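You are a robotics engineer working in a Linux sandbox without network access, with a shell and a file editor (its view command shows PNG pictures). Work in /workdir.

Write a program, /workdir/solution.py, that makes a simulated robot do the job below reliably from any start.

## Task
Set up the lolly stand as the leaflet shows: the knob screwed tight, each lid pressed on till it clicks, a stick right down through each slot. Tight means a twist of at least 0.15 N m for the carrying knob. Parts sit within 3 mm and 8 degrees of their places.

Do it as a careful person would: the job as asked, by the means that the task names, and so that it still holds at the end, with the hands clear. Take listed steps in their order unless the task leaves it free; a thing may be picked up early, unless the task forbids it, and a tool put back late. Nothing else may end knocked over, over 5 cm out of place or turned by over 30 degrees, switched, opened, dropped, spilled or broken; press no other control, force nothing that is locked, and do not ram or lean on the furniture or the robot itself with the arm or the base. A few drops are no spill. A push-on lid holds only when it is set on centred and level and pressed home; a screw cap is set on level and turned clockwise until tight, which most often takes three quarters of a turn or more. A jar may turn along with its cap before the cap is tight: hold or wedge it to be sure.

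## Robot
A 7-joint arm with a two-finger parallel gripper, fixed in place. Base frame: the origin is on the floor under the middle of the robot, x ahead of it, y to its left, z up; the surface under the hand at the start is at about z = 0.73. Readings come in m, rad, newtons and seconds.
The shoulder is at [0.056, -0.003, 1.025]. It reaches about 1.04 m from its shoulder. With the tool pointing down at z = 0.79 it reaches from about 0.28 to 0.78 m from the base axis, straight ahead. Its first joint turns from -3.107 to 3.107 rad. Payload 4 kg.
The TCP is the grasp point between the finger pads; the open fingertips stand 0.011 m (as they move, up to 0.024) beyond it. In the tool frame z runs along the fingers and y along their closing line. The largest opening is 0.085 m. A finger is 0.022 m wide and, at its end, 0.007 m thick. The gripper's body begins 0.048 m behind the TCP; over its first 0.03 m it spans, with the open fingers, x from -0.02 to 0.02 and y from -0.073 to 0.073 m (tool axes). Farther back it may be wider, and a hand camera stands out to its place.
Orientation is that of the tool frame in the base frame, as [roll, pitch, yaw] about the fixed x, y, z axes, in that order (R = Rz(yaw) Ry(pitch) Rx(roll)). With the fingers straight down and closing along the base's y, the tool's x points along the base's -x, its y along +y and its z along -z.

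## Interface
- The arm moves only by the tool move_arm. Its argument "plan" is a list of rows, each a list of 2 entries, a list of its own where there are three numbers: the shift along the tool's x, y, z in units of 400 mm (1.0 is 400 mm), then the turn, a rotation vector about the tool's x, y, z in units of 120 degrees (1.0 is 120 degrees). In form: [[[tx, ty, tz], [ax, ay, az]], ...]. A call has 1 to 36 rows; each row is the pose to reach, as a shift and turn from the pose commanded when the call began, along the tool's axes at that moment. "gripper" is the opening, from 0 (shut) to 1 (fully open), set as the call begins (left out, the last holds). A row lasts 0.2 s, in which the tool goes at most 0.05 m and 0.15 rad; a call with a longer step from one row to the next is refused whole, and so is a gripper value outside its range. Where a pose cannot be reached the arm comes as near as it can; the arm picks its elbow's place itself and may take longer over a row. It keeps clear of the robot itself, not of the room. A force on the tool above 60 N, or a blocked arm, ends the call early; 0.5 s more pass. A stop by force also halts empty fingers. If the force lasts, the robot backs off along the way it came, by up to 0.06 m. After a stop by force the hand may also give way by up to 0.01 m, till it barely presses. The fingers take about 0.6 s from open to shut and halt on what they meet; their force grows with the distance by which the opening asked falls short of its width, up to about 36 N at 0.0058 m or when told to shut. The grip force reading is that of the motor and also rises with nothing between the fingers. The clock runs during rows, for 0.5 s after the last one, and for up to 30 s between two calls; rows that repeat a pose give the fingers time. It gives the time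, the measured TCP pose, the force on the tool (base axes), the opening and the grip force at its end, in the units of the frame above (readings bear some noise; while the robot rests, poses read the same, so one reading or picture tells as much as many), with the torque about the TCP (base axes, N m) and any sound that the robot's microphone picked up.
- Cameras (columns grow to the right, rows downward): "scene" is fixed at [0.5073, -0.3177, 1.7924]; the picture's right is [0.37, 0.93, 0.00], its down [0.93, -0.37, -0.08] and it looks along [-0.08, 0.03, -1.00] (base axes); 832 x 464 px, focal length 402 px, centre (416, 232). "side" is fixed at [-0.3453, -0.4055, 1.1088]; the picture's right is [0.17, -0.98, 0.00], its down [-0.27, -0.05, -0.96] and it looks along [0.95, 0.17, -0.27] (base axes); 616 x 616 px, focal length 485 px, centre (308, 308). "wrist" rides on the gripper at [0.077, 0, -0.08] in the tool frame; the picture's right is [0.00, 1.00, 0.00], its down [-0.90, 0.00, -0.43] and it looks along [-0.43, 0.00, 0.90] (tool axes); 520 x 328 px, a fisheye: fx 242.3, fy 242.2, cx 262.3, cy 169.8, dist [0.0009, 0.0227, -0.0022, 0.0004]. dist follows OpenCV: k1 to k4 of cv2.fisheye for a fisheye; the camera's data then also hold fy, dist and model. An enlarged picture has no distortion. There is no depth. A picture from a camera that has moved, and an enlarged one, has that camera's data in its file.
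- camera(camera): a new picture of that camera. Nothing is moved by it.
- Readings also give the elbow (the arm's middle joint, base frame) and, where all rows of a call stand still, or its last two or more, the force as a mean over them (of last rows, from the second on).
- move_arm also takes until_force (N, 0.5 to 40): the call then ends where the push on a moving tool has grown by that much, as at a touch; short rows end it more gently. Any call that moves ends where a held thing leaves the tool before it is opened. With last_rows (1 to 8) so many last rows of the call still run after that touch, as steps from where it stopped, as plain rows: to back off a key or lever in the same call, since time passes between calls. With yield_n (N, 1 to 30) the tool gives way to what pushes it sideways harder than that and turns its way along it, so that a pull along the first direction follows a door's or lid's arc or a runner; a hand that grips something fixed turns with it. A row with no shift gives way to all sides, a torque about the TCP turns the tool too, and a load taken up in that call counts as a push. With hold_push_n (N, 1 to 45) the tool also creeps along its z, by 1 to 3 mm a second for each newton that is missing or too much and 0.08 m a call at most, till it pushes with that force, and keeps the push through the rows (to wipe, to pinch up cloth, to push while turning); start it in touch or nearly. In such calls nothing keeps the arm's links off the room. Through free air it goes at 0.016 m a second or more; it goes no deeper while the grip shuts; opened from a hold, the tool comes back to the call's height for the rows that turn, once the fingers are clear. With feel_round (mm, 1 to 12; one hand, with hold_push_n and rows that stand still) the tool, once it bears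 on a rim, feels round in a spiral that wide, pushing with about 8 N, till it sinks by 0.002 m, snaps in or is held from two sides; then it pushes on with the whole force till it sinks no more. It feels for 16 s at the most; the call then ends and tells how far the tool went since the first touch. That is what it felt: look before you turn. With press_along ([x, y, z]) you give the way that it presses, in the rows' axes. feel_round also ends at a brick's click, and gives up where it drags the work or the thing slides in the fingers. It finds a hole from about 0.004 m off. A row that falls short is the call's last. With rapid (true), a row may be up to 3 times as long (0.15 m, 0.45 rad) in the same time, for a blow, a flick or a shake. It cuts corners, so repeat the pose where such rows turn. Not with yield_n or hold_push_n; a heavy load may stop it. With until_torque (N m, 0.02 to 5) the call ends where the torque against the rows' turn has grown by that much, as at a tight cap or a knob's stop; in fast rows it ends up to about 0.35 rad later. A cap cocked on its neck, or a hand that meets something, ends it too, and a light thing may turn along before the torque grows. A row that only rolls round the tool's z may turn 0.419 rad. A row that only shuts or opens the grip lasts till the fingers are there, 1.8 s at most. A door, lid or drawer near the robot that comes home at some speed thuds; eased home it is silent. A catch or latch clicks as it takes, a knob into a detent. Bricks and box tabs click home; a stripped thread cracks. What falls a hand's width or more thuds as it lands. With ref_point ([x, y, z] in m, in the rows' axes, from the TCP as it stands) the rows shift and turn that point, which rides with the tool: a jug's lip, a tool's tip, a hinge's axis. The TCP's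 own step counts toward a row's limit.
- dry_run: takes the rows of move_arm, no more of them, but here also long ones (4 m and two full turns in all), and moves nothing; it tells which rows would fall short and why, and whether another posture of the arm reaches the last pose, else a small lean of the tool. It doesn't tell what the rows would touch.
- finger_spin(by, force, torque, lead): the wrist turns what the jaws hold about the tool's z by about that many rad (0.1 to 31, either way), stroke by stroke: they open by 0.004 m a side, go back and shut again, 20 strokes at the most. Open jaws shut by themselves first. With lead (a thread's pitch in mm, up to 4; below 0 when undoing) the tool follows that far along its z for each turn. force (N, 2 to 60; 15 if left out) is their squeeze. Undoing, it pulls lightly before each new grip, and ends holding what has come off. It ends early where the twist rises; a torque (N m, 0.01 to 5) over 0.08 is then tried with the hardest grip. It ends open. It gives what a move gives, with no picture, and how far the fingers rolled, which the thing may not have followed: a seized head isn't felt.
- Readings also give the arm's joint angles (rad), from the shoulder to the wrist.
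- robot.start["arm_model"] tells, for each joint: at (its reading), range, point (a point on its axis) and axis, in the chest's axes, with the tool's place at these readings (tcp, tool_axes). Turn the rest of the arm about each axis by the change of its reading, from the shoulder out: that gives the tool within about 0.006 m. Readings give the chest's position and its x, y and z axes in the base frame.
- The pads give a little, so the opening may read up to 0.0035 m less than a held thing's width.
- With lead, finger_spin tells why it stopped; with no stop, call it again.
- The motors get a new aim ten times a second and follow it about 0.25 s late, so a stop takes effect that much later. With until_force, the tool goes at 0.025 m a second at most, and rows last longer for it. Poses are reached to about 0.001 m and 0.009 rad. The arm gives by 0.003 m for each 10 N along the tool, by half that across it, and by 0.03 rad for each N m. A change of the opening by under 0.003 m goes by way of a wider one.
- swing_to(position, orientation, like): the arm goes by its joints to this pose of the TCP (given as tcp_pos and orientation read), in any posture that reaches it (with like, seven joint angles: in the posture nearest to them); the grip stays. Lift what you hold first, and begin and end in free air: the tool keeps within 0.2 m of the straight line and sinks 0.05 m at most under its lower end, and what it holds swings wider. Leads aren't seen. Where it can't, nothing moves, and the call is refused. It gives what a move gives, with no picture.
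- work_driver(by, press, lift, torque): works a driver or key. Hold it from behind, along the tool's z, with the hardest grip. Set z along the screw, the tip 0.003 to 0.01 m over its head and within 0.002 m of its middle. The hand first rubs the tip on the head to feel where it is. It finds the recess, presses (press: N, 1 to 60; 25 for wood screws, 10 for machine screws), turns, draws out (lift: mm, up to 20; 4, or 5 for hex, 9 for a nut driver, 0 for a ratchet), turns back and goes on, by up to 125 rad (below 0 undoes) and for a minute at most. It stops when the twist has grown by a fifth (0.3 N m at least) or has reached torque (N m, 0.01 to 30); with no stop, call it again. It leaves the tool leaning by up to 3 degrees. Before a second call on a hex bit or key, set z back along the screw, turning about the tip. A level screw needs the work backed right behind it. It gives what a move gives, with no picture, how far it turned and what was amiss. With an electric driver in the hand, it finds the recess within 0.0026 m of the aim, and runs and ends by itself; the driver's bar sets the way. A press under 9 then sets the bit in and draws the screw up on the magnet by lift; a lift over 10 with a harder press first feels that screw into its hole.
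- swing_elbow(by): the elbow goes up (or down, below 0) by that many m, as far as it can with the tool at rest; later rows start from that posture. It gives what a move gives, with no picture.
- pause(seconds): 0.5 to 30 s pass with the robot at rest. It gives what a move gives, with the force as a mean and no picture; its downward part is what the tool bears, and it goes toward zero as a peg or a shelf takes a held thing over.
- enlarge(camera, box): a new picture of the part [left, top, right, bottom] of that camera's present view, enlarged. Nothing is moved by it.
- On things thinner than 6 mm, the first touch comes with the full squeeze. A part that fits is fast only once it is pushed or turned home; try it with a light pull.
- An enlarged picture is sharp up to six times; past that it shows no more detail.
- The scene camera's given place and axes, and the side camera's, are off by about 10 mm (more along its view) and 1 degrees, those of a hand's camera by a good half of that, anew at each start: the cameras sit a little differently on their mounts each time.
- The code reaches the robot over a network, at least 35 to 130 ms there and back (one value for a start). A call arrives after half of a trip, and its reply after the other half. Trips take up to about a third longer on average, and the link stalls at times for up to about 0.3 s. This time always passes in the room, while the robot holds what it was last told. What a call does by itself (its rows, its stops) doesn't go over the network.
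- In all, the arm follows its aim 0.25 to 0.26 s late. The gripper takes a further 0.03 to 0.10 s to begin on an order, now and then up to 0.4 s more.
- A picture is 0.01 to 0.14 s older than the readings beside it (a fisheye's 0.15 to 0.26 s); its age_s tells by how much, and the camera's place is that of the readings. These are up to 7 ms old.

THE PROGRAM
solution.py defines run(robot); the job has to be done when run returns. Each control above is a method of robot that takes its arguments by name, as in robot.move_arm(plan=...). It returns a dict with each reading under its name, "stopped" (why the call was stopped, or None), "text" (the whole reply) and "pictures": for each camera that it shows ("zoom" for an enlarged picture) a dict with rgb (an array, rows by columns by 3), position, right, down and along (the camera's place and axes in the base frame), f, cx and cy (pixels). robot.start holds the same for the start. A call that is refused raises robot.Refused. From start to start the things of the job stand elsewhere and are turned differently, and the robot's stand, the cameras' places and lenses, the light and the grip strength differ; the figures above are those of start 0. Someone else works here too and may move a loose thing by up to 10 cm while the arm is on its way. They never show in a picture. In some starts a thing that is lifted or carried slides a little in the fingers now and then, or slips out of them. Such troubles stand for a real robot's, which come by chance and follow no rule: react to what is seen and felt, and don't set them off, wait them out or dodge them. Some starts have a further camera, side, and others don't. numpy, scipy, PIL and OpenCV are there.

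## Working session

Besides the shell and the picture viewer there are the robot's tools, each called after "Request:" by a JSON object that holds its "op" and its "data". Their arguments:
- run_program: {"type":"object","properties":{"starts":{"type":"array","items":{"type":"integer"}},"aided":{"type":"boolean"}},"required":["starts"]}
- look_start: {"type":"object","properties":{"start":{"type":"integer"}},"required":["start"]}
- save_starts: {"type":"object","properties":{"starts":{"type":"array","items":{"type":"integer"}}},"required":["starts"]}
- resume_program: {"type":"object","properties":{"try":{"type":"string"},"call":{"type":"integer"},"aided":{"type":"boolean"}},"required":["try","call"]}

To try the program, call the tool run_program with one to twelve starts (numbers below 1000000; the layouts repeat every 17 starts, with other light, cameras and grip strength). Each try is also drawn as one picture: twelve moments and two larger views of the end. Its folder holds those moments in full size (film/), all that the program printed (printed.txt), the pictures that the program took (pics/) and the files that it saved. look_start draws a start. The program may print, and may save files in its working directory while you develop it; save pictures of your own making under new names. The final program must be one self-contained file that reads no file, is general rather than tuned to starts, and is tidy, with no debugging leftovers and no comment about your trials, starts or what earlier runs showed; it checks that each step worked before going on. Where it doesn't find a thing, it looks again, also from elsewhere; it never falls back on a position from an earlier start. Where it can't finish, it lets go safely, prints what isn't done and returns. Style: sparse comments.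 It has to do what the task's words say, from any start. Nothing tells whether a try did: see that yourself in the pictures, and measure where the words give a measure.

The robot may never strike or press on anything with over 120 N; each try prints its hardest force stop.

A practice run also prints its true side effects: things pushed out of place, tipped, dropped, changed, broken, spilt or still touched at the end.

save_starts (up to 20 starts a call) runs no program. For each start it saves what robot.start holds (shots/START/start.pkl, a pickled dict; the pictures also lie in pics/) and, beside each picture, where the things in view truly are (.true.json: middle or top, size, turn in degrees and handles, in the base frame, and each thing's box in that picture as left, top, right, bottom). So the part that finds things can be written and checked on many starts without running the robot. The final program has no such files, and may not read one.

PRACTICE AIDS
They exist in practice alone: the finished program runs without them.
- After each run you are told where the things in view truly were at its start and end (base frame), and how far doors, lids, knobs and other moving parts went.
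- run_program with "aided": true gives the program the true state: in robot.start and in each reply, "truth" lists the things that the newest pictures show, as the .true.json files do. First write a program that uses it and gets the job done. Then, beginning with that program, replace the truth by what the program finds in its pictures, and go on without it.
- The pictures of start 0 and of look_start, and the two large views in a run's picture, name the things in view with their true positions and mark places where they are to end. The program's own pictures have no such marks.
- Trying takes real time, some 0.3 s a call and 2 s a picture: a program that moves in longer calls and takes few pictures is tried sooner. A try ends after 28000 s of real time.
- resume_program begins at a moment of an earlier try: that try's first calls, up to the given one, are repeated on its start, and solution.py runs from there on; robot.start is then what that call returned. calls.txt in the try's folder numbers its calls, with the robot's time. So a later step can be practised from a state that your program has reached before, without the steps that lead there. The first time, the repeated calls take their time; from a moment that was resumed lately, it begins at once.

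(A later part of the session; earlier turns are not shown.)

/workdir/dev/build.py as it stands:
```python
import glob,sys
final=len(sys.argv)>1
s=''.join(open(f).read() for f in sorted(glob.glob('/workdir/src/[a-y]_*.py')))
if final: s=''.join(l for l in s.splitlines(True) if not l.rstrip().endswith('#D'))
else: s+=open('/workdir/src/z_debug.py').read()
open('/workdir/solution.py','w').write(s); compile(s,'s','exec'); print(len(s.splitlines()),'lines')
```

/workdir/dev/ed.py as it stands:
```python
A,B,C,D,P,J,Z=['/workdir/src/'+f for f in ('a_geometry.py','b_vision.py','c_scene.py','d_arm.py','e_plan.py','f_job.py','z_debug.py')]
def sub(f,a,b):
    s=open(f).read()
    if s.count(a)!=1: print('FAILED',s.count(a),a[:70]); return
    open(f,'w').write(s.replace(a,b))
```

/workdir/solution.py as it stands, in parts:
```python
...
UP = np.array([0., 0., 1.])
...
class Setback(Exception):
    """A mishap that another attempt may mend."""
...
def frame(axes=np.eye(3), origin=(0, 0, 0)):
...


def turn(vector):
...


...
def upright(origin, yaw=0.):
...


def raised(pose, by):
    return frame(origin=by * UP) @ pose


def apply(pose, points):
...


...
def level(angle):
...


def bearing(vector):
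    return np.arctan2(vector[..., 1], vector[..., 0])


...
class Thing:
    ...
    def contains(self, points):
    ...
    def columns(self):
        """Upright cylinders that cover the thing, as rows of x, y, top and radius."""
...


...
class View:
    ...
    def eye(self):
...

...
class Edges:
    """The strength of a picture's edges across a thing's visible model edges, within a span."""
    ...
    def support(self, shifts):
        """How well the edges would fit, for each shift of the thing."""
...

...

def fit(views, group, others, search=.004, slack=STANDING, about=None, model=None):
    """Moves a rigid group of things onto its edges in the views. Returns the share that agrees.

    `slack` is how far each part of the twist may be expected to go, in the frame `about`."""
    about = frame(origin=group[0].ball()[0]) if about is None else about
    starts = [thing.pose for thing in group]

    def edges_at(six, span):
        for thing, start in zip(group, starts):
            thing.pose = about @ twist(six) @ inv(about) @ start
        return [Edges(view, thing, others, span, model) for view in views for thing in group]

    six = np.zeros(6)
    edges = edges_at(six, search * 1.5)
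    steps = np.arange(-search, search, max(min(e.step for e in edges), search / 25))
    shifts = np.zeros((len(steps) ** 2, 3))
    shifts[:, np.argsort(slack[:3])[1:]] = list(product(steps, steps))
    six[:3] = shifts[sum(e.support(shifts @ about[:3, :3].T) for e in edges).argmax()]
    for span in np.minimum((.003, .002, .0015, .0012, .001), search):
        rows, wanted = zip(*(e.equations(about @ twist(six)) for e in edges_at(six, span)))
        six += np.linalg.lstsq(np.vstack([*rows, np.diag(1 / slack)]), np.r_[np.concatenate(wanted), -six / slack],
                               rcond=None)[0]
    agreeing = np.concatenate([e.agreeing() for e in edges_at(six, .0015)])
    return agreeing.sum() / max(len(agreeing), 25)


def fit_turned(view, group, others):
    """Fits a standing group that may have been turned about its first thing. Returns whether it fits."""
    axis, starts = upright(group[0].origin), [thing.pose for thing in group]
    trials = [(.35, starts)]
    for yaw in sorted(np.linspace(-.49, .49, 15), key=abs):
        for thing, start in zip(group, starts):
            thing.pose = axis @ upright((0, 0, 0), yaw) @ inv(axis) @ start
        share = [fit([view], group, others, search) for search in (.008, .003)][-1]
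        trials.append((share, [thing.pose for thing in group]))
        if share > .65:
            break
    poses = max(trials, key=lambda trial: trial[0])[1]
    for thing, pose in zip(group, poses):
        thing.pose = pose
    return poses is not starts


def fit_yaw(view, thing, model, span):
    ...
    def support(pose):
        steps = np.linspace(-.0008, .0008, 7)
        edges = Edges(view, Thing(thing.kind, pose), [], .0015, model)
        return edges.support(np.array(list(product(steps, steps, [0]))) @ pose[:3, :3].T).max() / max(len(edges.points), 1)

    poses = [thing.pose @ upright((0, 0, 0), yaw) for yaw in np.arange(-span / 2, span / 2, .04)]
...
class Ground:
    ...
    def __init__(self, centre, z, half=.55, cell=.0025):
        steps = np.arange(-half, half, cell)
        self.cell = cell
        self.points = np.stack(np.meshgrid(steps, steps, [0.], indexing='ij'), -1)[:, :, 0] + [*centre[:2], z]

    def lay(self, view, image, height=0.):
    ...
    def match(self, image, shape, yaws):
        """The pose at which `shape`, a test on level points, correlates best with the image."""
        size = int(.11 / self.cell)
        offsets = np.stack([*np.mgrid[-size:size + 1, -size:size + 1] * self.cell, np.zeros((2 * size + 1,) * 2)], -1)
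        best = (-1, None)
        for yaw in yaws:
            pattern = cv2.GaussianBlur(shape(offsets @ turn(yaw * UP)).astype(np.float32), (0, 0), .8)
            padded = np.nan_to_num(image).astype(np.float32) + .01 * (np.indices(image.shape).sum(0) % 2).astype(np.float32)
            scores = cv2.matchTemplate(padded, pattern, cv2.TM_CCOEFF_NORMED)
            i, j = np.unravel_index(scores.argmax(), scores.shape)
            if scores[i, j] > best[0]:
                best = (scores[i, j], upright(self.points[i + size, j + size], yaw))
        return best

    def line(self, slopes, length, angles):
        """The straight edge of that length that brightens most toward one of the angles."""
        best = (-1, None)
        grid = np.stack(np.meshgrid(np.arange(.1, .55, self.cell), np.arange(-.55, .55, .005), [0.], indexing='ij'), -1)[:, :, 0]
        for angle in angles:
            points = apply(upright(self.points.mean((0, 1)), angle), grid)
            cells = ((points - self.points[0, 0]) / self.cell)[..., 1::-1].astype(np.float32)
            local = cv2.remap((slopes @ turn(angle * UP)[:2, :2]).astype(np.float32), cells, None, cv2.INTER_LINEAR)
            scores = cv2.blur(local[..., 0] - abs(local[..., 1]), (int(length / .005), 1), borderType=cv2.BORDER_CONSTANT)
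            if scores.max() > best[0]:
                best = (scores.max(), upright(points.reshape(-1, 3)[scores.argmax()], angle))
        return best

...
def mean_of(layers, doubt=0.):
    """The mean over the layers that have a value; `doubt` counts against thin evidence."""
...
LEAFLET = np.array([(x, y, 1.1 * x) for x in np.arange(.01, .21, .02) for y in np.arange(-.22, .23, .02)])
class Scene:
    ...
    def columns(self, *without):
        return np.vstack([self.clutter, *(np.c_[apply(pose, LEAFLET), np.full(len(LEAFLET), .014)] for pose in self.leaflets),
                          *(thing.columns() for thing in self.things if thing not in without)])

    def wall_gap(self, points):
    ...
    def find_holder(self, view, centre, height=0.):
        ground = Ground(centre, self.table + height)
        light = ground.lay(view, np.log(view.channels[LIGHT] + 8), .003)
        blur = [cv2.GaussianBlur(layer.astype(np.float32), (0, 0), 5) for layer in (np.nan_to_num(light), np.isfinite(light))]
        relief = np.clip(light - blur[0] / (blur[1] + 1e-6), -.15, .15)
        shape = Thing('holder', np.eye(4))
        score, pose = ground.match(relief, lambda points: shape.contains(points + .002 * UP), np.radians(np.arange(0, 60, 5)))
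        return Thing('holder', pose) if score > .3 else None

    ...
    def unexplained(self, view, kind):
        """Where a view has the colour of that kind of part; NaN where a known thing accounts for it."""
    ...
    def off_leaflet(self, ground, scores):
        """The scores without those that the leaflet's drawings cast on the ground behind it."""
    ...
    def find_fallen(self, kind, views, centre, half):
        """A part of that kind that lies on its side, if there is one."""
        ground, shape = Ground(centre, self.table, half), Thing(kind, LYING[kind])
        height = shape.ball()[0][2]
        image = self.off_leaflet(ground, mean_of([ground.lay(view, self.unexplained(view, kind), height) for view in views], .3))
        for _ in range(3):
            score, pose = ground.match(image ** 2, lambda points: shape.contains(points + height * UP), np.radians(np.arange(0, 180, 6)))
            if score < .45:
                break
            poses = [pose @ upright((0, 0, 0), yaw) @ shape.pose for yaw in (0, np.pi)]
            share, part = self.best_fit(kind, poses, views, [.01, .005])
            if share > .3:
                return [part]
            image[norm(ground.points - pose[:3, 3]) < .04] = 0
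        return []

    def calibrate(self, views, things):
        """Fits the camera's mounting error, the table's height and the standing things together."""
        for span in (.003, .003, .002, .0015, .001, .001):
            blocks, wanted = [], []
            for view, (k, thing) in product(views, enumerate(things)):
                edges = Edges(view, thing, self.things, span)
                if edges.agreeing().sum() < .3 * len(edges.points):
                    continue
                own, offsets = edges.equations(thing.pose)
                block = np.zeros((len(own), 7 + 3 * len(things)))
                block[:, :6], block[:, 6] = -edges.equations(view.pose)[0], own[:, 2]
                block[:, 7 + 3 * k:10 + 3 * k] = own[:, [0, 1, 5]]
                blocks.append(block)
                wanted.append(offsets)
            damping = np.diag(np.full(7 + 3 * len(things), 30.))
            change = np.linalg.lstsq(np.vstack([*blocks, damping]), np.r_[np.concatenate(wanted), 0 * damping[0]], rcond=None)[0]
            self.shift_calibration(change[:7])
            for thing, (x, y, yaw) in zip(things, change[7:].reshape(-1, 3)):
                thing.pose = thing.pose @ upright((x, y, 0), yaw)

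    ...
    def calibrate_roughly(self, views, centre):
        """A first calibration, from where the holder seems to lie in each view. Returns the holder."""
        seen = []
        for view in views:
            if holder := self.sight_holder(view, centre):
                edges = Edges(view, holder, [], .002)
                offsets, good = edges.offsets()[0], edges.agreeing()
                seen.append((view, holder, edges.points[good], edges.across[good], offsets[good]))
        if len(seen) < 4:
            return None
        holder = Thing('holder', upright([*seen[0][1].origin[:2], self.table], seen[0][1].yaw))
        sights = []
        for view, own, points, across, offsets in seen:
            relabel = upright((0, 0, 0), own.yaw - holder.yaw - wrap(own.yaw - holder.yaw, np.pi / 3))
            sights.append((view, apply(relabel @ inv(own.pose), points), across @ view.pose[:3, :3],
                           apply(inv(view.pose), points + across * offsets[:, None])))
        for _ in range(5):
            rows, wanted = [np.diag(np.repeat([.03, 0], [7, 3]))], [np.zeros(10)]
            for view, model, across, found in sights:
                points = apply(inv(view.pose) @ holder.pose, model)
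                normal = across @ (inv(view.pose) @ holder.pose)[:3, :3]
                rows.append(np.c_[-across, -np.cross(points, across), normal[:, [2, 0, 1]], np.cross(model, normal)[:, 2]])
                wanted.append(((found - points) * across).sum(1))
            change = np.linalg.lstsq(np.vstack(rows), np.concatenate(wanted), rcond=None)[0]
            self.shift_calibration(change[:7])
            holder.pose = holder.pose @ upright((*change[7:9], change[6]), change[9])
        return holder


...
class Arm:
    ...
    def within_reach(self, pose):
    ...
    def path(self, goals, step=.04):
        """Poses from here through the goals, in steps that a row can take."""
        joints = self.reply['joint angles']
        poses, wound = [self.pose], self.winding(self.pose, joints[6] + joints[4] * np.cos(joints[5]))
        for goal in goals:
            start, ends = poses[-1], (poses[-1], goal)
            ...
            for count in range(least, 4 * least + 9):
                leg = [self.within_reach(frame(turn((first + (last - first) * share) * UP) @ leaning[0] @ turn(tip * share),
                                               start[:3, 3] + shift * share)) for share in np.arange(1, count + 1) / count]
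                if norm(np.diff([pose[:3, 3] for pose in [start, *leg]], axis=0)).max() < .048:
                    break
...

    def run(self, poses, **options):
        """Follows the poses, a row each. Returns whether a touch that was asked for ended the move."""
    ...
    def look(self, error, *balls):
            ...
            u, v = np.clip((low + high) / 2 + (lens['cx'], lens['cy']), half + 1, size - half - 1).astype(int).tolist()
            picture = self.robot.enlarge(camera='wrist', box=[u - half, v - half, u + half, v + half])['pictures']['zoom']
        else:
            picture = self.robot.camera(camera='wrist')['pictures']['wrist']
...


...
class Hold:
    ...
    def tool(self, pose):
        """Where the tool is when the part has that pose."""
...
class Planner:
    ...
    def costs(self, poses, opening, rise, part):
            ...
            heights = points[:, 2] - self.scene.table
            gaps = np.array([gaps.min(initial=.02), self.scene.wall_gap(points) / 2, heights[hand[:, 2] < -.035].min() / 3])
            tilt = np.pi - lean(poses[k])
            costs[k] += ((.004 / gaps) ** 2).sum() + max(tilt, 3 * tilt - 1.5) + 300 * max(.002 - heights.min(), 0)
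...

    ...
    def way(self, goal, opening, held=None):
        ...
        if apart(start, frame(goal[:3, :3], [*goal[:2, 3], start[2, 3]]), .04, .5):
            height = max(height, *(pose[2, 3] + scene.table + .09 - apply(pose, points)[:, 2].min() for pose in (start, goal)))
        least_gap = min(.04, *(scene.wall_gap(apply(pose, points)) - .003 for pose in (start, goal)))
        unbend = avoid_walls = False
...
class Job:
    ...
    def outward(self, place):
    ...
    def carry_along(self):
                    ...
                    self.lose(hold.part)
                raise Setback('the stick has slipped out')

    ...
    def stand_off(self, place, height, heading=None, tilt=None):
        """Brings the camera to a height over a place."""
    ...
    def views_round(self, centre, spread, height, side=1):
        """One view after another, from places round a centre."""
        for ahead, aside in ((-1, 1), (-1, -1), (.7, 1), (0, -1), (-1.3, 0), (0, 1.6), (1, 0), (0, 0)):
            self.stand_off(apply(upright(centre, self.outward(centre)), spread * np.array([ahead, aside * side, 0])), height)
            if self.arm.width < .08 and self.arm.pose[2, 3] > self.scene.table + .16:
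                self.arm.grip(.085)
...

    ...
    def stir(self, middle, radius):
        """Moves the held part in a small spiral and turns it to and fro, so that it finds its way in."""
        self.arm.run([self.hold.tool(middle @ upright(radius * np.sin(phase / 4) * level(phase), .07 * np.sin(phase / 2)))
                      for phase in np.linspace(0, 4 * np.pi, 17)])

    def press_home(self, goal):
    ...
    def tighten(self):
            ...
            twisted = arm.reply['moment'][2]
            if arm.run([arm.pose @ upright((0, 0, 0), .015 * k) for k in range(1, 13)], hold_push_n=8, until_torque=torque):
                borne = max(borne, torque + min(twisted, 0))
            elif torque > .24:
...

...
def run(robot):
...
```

```bash
cd /workdir && cp -r src dev/src_022 && python - <<'E'
exec(open('dev/ed.py').read())
sub(B,'''        steps = np.linspace(-.0008, .0008, 7)
        edges = Edges(view, Thing(thing.kind, pose), [], .0015, model)
        return edges.support(np.array(list(product(steps, steps, [0]))) @ pose[:3, :3].T).max() / max(len(edges.points), 1)
''','''        steps = np.linspace(-.0008, .0008, 7)
        edges = Edges(view, Thing(thing.kind, pose), [], .0015, model)
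        return edges.support(lattice(steps, steps).reshape(-1, 3) @ pose[:3, :3].T).max() / max(len(edges.points), 1)
''')
sub(A,'''def bearing(vector):''','''def lattice(xs, ys):
    return np.stack(np.meshgrid(xs, ys, [0.], indexing='ij'), -1)[:, :, 0]


def bearing(vector):''')
sub(B,"self.points = np.stack(np.meshgrid(steps, steps, [0.], indexing='ij'), -1)[:, :, 0] + [*centre[:2], z]","self.points = lattice(steps, steps) + [*centre[:2], z]")
sub(B,'''        offsets = np.stack([*np.mgrid[-size:size + 1, -size:size + 1] * self.cell, np.zeros((2 * size + 1,) * 2)], -1)
        best = (-1, None)
''','''        steps = np.arange(-size, size + 1) * self.cell
        # A faint chequer keeps the correlation defined where the image is blank.
        image = (np.nan_to_num(image) + .01 * (np.indices(image.shape).sum(0) % 2)).astype(np.float32)
        offsets, best = lattice(steps, steps), (-1, None)
''')
sub(B,'''            padded = np.nan_to_num(image).astype(np.float32) + .01 * (np.indices(image.shape).sum(0) % 2).astype(np.float32)
            scores = cv2.matchTemplate(padded, pattern''','''            scores = cv2.matchTemplate(image, pattern''')
sub(B,'''        best = (-1, None)
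        grid = np.stack(np.meshgrid(np.arange(.1, .55, self.cell), np.arange(-.55, .55, .005), [0.], indexing='ij'), -1)[:, :, 0]
''','''        grid, best = lattice(np.arange(.1, .55, self.cell), np.arange(-.55, .55, .005)), (-1, None)
''')
sub(B,'''            scores = cv2.blur(local[..., 0] - abs(local[..., 1]), (int(length / .005), 1), borderType=cv2.BORDER_CONSTANT)
''','''            across = local[..., 0] - abs(local[..., 1])
            scores = cv2.blur(across, (int(length / .005), 1), borderType=cv2.BORDER_CONSTANT)
''')
sub(C,'''        return np.vstack([self.clutter, *(np.c_[apply(pose, LEAFLET), np.full(len(LEAFLET), .014)] for pose in self.leaflets),
                          *(thing.columns() for thing in self.things if thing not in without)])
''','''        leaflets = [np.c_[apply(pose, LEAFLET), np.full(len(LEAFLET), .014)] for pose in self.leaflets]
        return np.vstack([self.clutter, *leaflets, *(thing.columns() for thing in self.things if thing not in without)])
''')
sub(C,'''        blur = [cv2.GaussianBlur(layer.astype(np.float32), (0, 0), 5) for layer in (np.nan_to_num(light), np.isfinite(light))]
        relief = np.clip(light - blur[0] / (blur[1] + 1e-6), -.15, .15)
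        shape = Thing('holder', np.eye(4))
        score, pose = ground.match(relief, lambda points: shape.contains(points + .002 * UP), np.radians(np.arange(0, 60, 5)))
''','''        blurred, shown = (cv2.GaussianBlur(layer.astype(np.float32), (0, 0), 5)
                          for layer in (np.nan_to_num(light), np.isfinite(light)))
        relief = np.clip(light - blurred / (shown + 1e-6), -.15, .15)
        shape = Thing('holder', upright(-.002 * UP))
        score, pose = ground.match(relief, shape.contains, np.radians(np.arange(0, 60, 5)))
''')
sub(C,'''        image = self.off_leaflet(ground, mean_of([ground.lay(view, self.unexplained(view, kind), height) for view in views], .3))
        for _ in range(3):
            score, pose = ground.match(image ** 2, lambda points: shape.contains(points + height * UP), np.radians(np.arange(0, 180, 6)))
''','''        layers = [ground.lay(view, self.unexplained(view, kind), height) for view in views]
        image, cut = self.off_leaflet(ground, mean_of(layers, .3)), Thing(kind, raised(shape.pose, -height))
        for _ in range(3):
            score, pose = ground.match(image ** 2, cut.contains, np.radians(np.arange(0, 180, 6)))
''')
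sub(C,'''            change = np.linalg.lstsq(np.vstack([*blocks, damping]), np.r_[np.concatenate(wanted), 0 * damping[0]], rcond=None)[0]
''','''            change = solve([*blocks, damping], [*wanted, np.zeros(len(damping))])
''')
sub(C,'''                rows.append(np.c_[-across, -np.cross(points, across), normal[:, [2, 0, 1]], np.cross(model, normal)[:, 2]])
''','''                turning = np.cross(model, normal)[:, 2]
                rows.append(np.c_[-across, -np.cross(points, across), normal[:, [2, 0, 1]], turning])
''')
sub(C,"change = np.linalg.lstsq(np.vstack(rows), np.concatenate(wanted), rcond=None)[0]","change = solve(rows, wanted)")
sub(B,'''        six += np.linalg.lstsq(np.vstack([*rows, np.diag(1 / slack)]), np.r_[np.concatenate(wanted), -six / slack],
                               rcond=None)[0]
''','''        six += solve([*rows, np.diag(1 / slack)], [*wanted, -six / slack])
''')
sub(B,'''def fit(views, group''','''def solve(rows, wanted):
    return np.linalg.lstsq(np.vstack(rows), np.concatenate(wanted), rcond=None)[0]


def fit(views, group''')
sub(D,'''                leg = [self.within_reach(frame(turn((first + (last - first) * share) * UP) @ leaning[0] @ turn(tip * share),
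                                               start[:3, 3] + shift * share)) for share in np.arange(1, count + 1) / count]
''','''                leg = []
                for share in np.arange(1, count + 1) / count:
                    axes = turn((first + (last - first) * share) * UP) @ leaning[0] @ turn(tip * share)
                    leg.append(self.within_reach(frame(axes, start[:3, 3] + shift * share)))
''')
sub(D,'''            picture = self.robot.enlarge(camera='wrist', box=[u - half, v - half, u + half, v + half])['pictures']['zoom']
''','''            box = [u - half, v - half, u + half, v + half]
            picture = self.robot.enlarge(camera='wrist', box=box)['pictures']['zoom']
''')
sub(P,'''            gaps = np.array([gaps.min(initial=.02), self.scene.wall_gap(points) / 2, heights[hand[:, 2] < -.035].min() / 3])
''','''            body_height = heights[hand[:, 2] < -.035].min()
            gaps = np.array([gaps.min(initial=.02), self.scene.wall_gap(points) / 2, body_height / 3])
''')
sub(P,'''            height = max(height, *(pose[2, 3] + scene.table + .09 - apply(pose, points)[:, 2].min() for pose in (start, goal)))
''','''            hanging = max(pose[2, 3] - apply(pose, points)[:, 2].min() for pose in (start, goal))
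            height = max(height, scene.table + .09 + hanging)
''')
sub(J,'''        for ahead, aside in ((-1, 1), (-1, -1), (.7, 1), (0, -1), (-1.3, 0), (0, 1.6), (1, 0), (0, 0)):
            self.stand_off(apply(upright(centre, self.outward(centre)), spread * np.array([ahead, aside * side, 0])), height)
''','''        facing = upright(centre, self.outward(centre))
        for ahead, aside in ((-1, 1), (-1, -1), (.7, 1), (0, -1), (-1.3, 0), (0, 1.6), (1, 0), (0, 0)):
            self.stand_off(apply(facing, spread * np.array([ahead, aside * side, 0])), height)
''')
sub(J,'''        self.arm.run([self.hold.tool(middle @ upright(radius * np.sin(phase / 4) * level(phase), .07 * np.sin(phase / 2)))
                      for phase in np.linspace(0, 4 * np.pi, 17)])
''','''        spiral = [upright(radius * np.sin(phase / 4) * level(phase), .07 * np.sin(phase / 2))
                  for phase in np.linspace(0, 4 * np.pi, 17)]
        self.arm.run([self.hold.tool(middle @ offset) for offset in spiral])
''')
sub(J,'''            if arm.run([arm.pose @ upright((0, 0, 0), .015 * k) for k in range(1, 13)], hold_push_n=8, until_torque=torque):
''','''            if arm.run([arm.pose @ spun(.015 * k) for k in range(1, 13)], hold_push_n=8, until_torque=torque):
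''')
sub(A,'''def raised(pose, by):''','''def spun(yaw):
    return frame(turn(yaw * UP))


def raised(pose, by):''')
import re
for f in (A,B,C,D,P,J):
    s=open(f).read(); n=s.count('upright((0, 0, 0), '); open(f,'w').write(s.replace('upright((0, 0, 0), ','spun(')); print(f,n)
sub(J,'''                raise Setback('the stick has slipped out')''','''                raise Setback('the stick has slipped out')''')
E
python dev/build.py final && python dev/lint.py; grep -n "spun(" solution.py | cut -c1-150; python dev/build.py; sed -n 1,12p dev/mock.py | cut -c1-200
```

```text
/workdir/src/a_geometry.py 0
/workdir/src/b_vision.py 2
/workdir/src/c_scene.py 2
/workdir/src/d_arm.py 0
/workdir/src/e_plan.py 1
/workdir/src/f_job.py 2
1617 lines
undefined set()
49:def spun(yaw):
470:            thing.pose = axis @ spun(yaw) @ inv(axis) @ start
488:    poses = [thing.pose @ spun(yaw) for yaw in np.arange(-span / 2, span / 2, .04)]
700:            poses = [pose @ spun(yaw) @ shape.pose for yaw in (0, np.pi)]
747:            relabel = spun(own.yaw - holder.yaw - wrap(own.yaw - holder.yaw, np.pi / 3))
1046:        turns = [spun(yaw) for yaw in np.arange(handling.turns) * 2 * np.pi / handling.turns]
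1204:            self.arm.move(spun(-swing * np.sign(self.arm.pose[1, 3]) / 2) @ self.arm.pose)
1367:            trials = [Thing(kind, raised(gripped.pose, -slide) @ spun(spin))
1469:            if arm.run([arm.pose @ spun(.015 * k) for k in range(1, 13)], hold_push_n=8, until_torque=torque):
1714 lines
exec(open('/workdir/dev/off.py').read())
S=pickle.load(open('dev/scenes.pkl','rb')); rng=np.random.default_rng(int(sys.argv[1])); LOG=[]
def log(*a): LOG.append(a)
def trace(*a): pass
def snap(*a): pass
def compare(*a): pass
def change(*a): return ''
class Rb:
    class Refused(Exception): pass
    def __init__(s,n):
        s.start=pickle.load(open(f'shots/{n}/start.pkl','rb')); s.pose=frame(attitude(0,0),(.45,.1,1.05)); s.w=.085; s.rows=0; s.calls=0; s.pics=0; s.start.update(s.rep())
    def rep(s,stopped=None):
```

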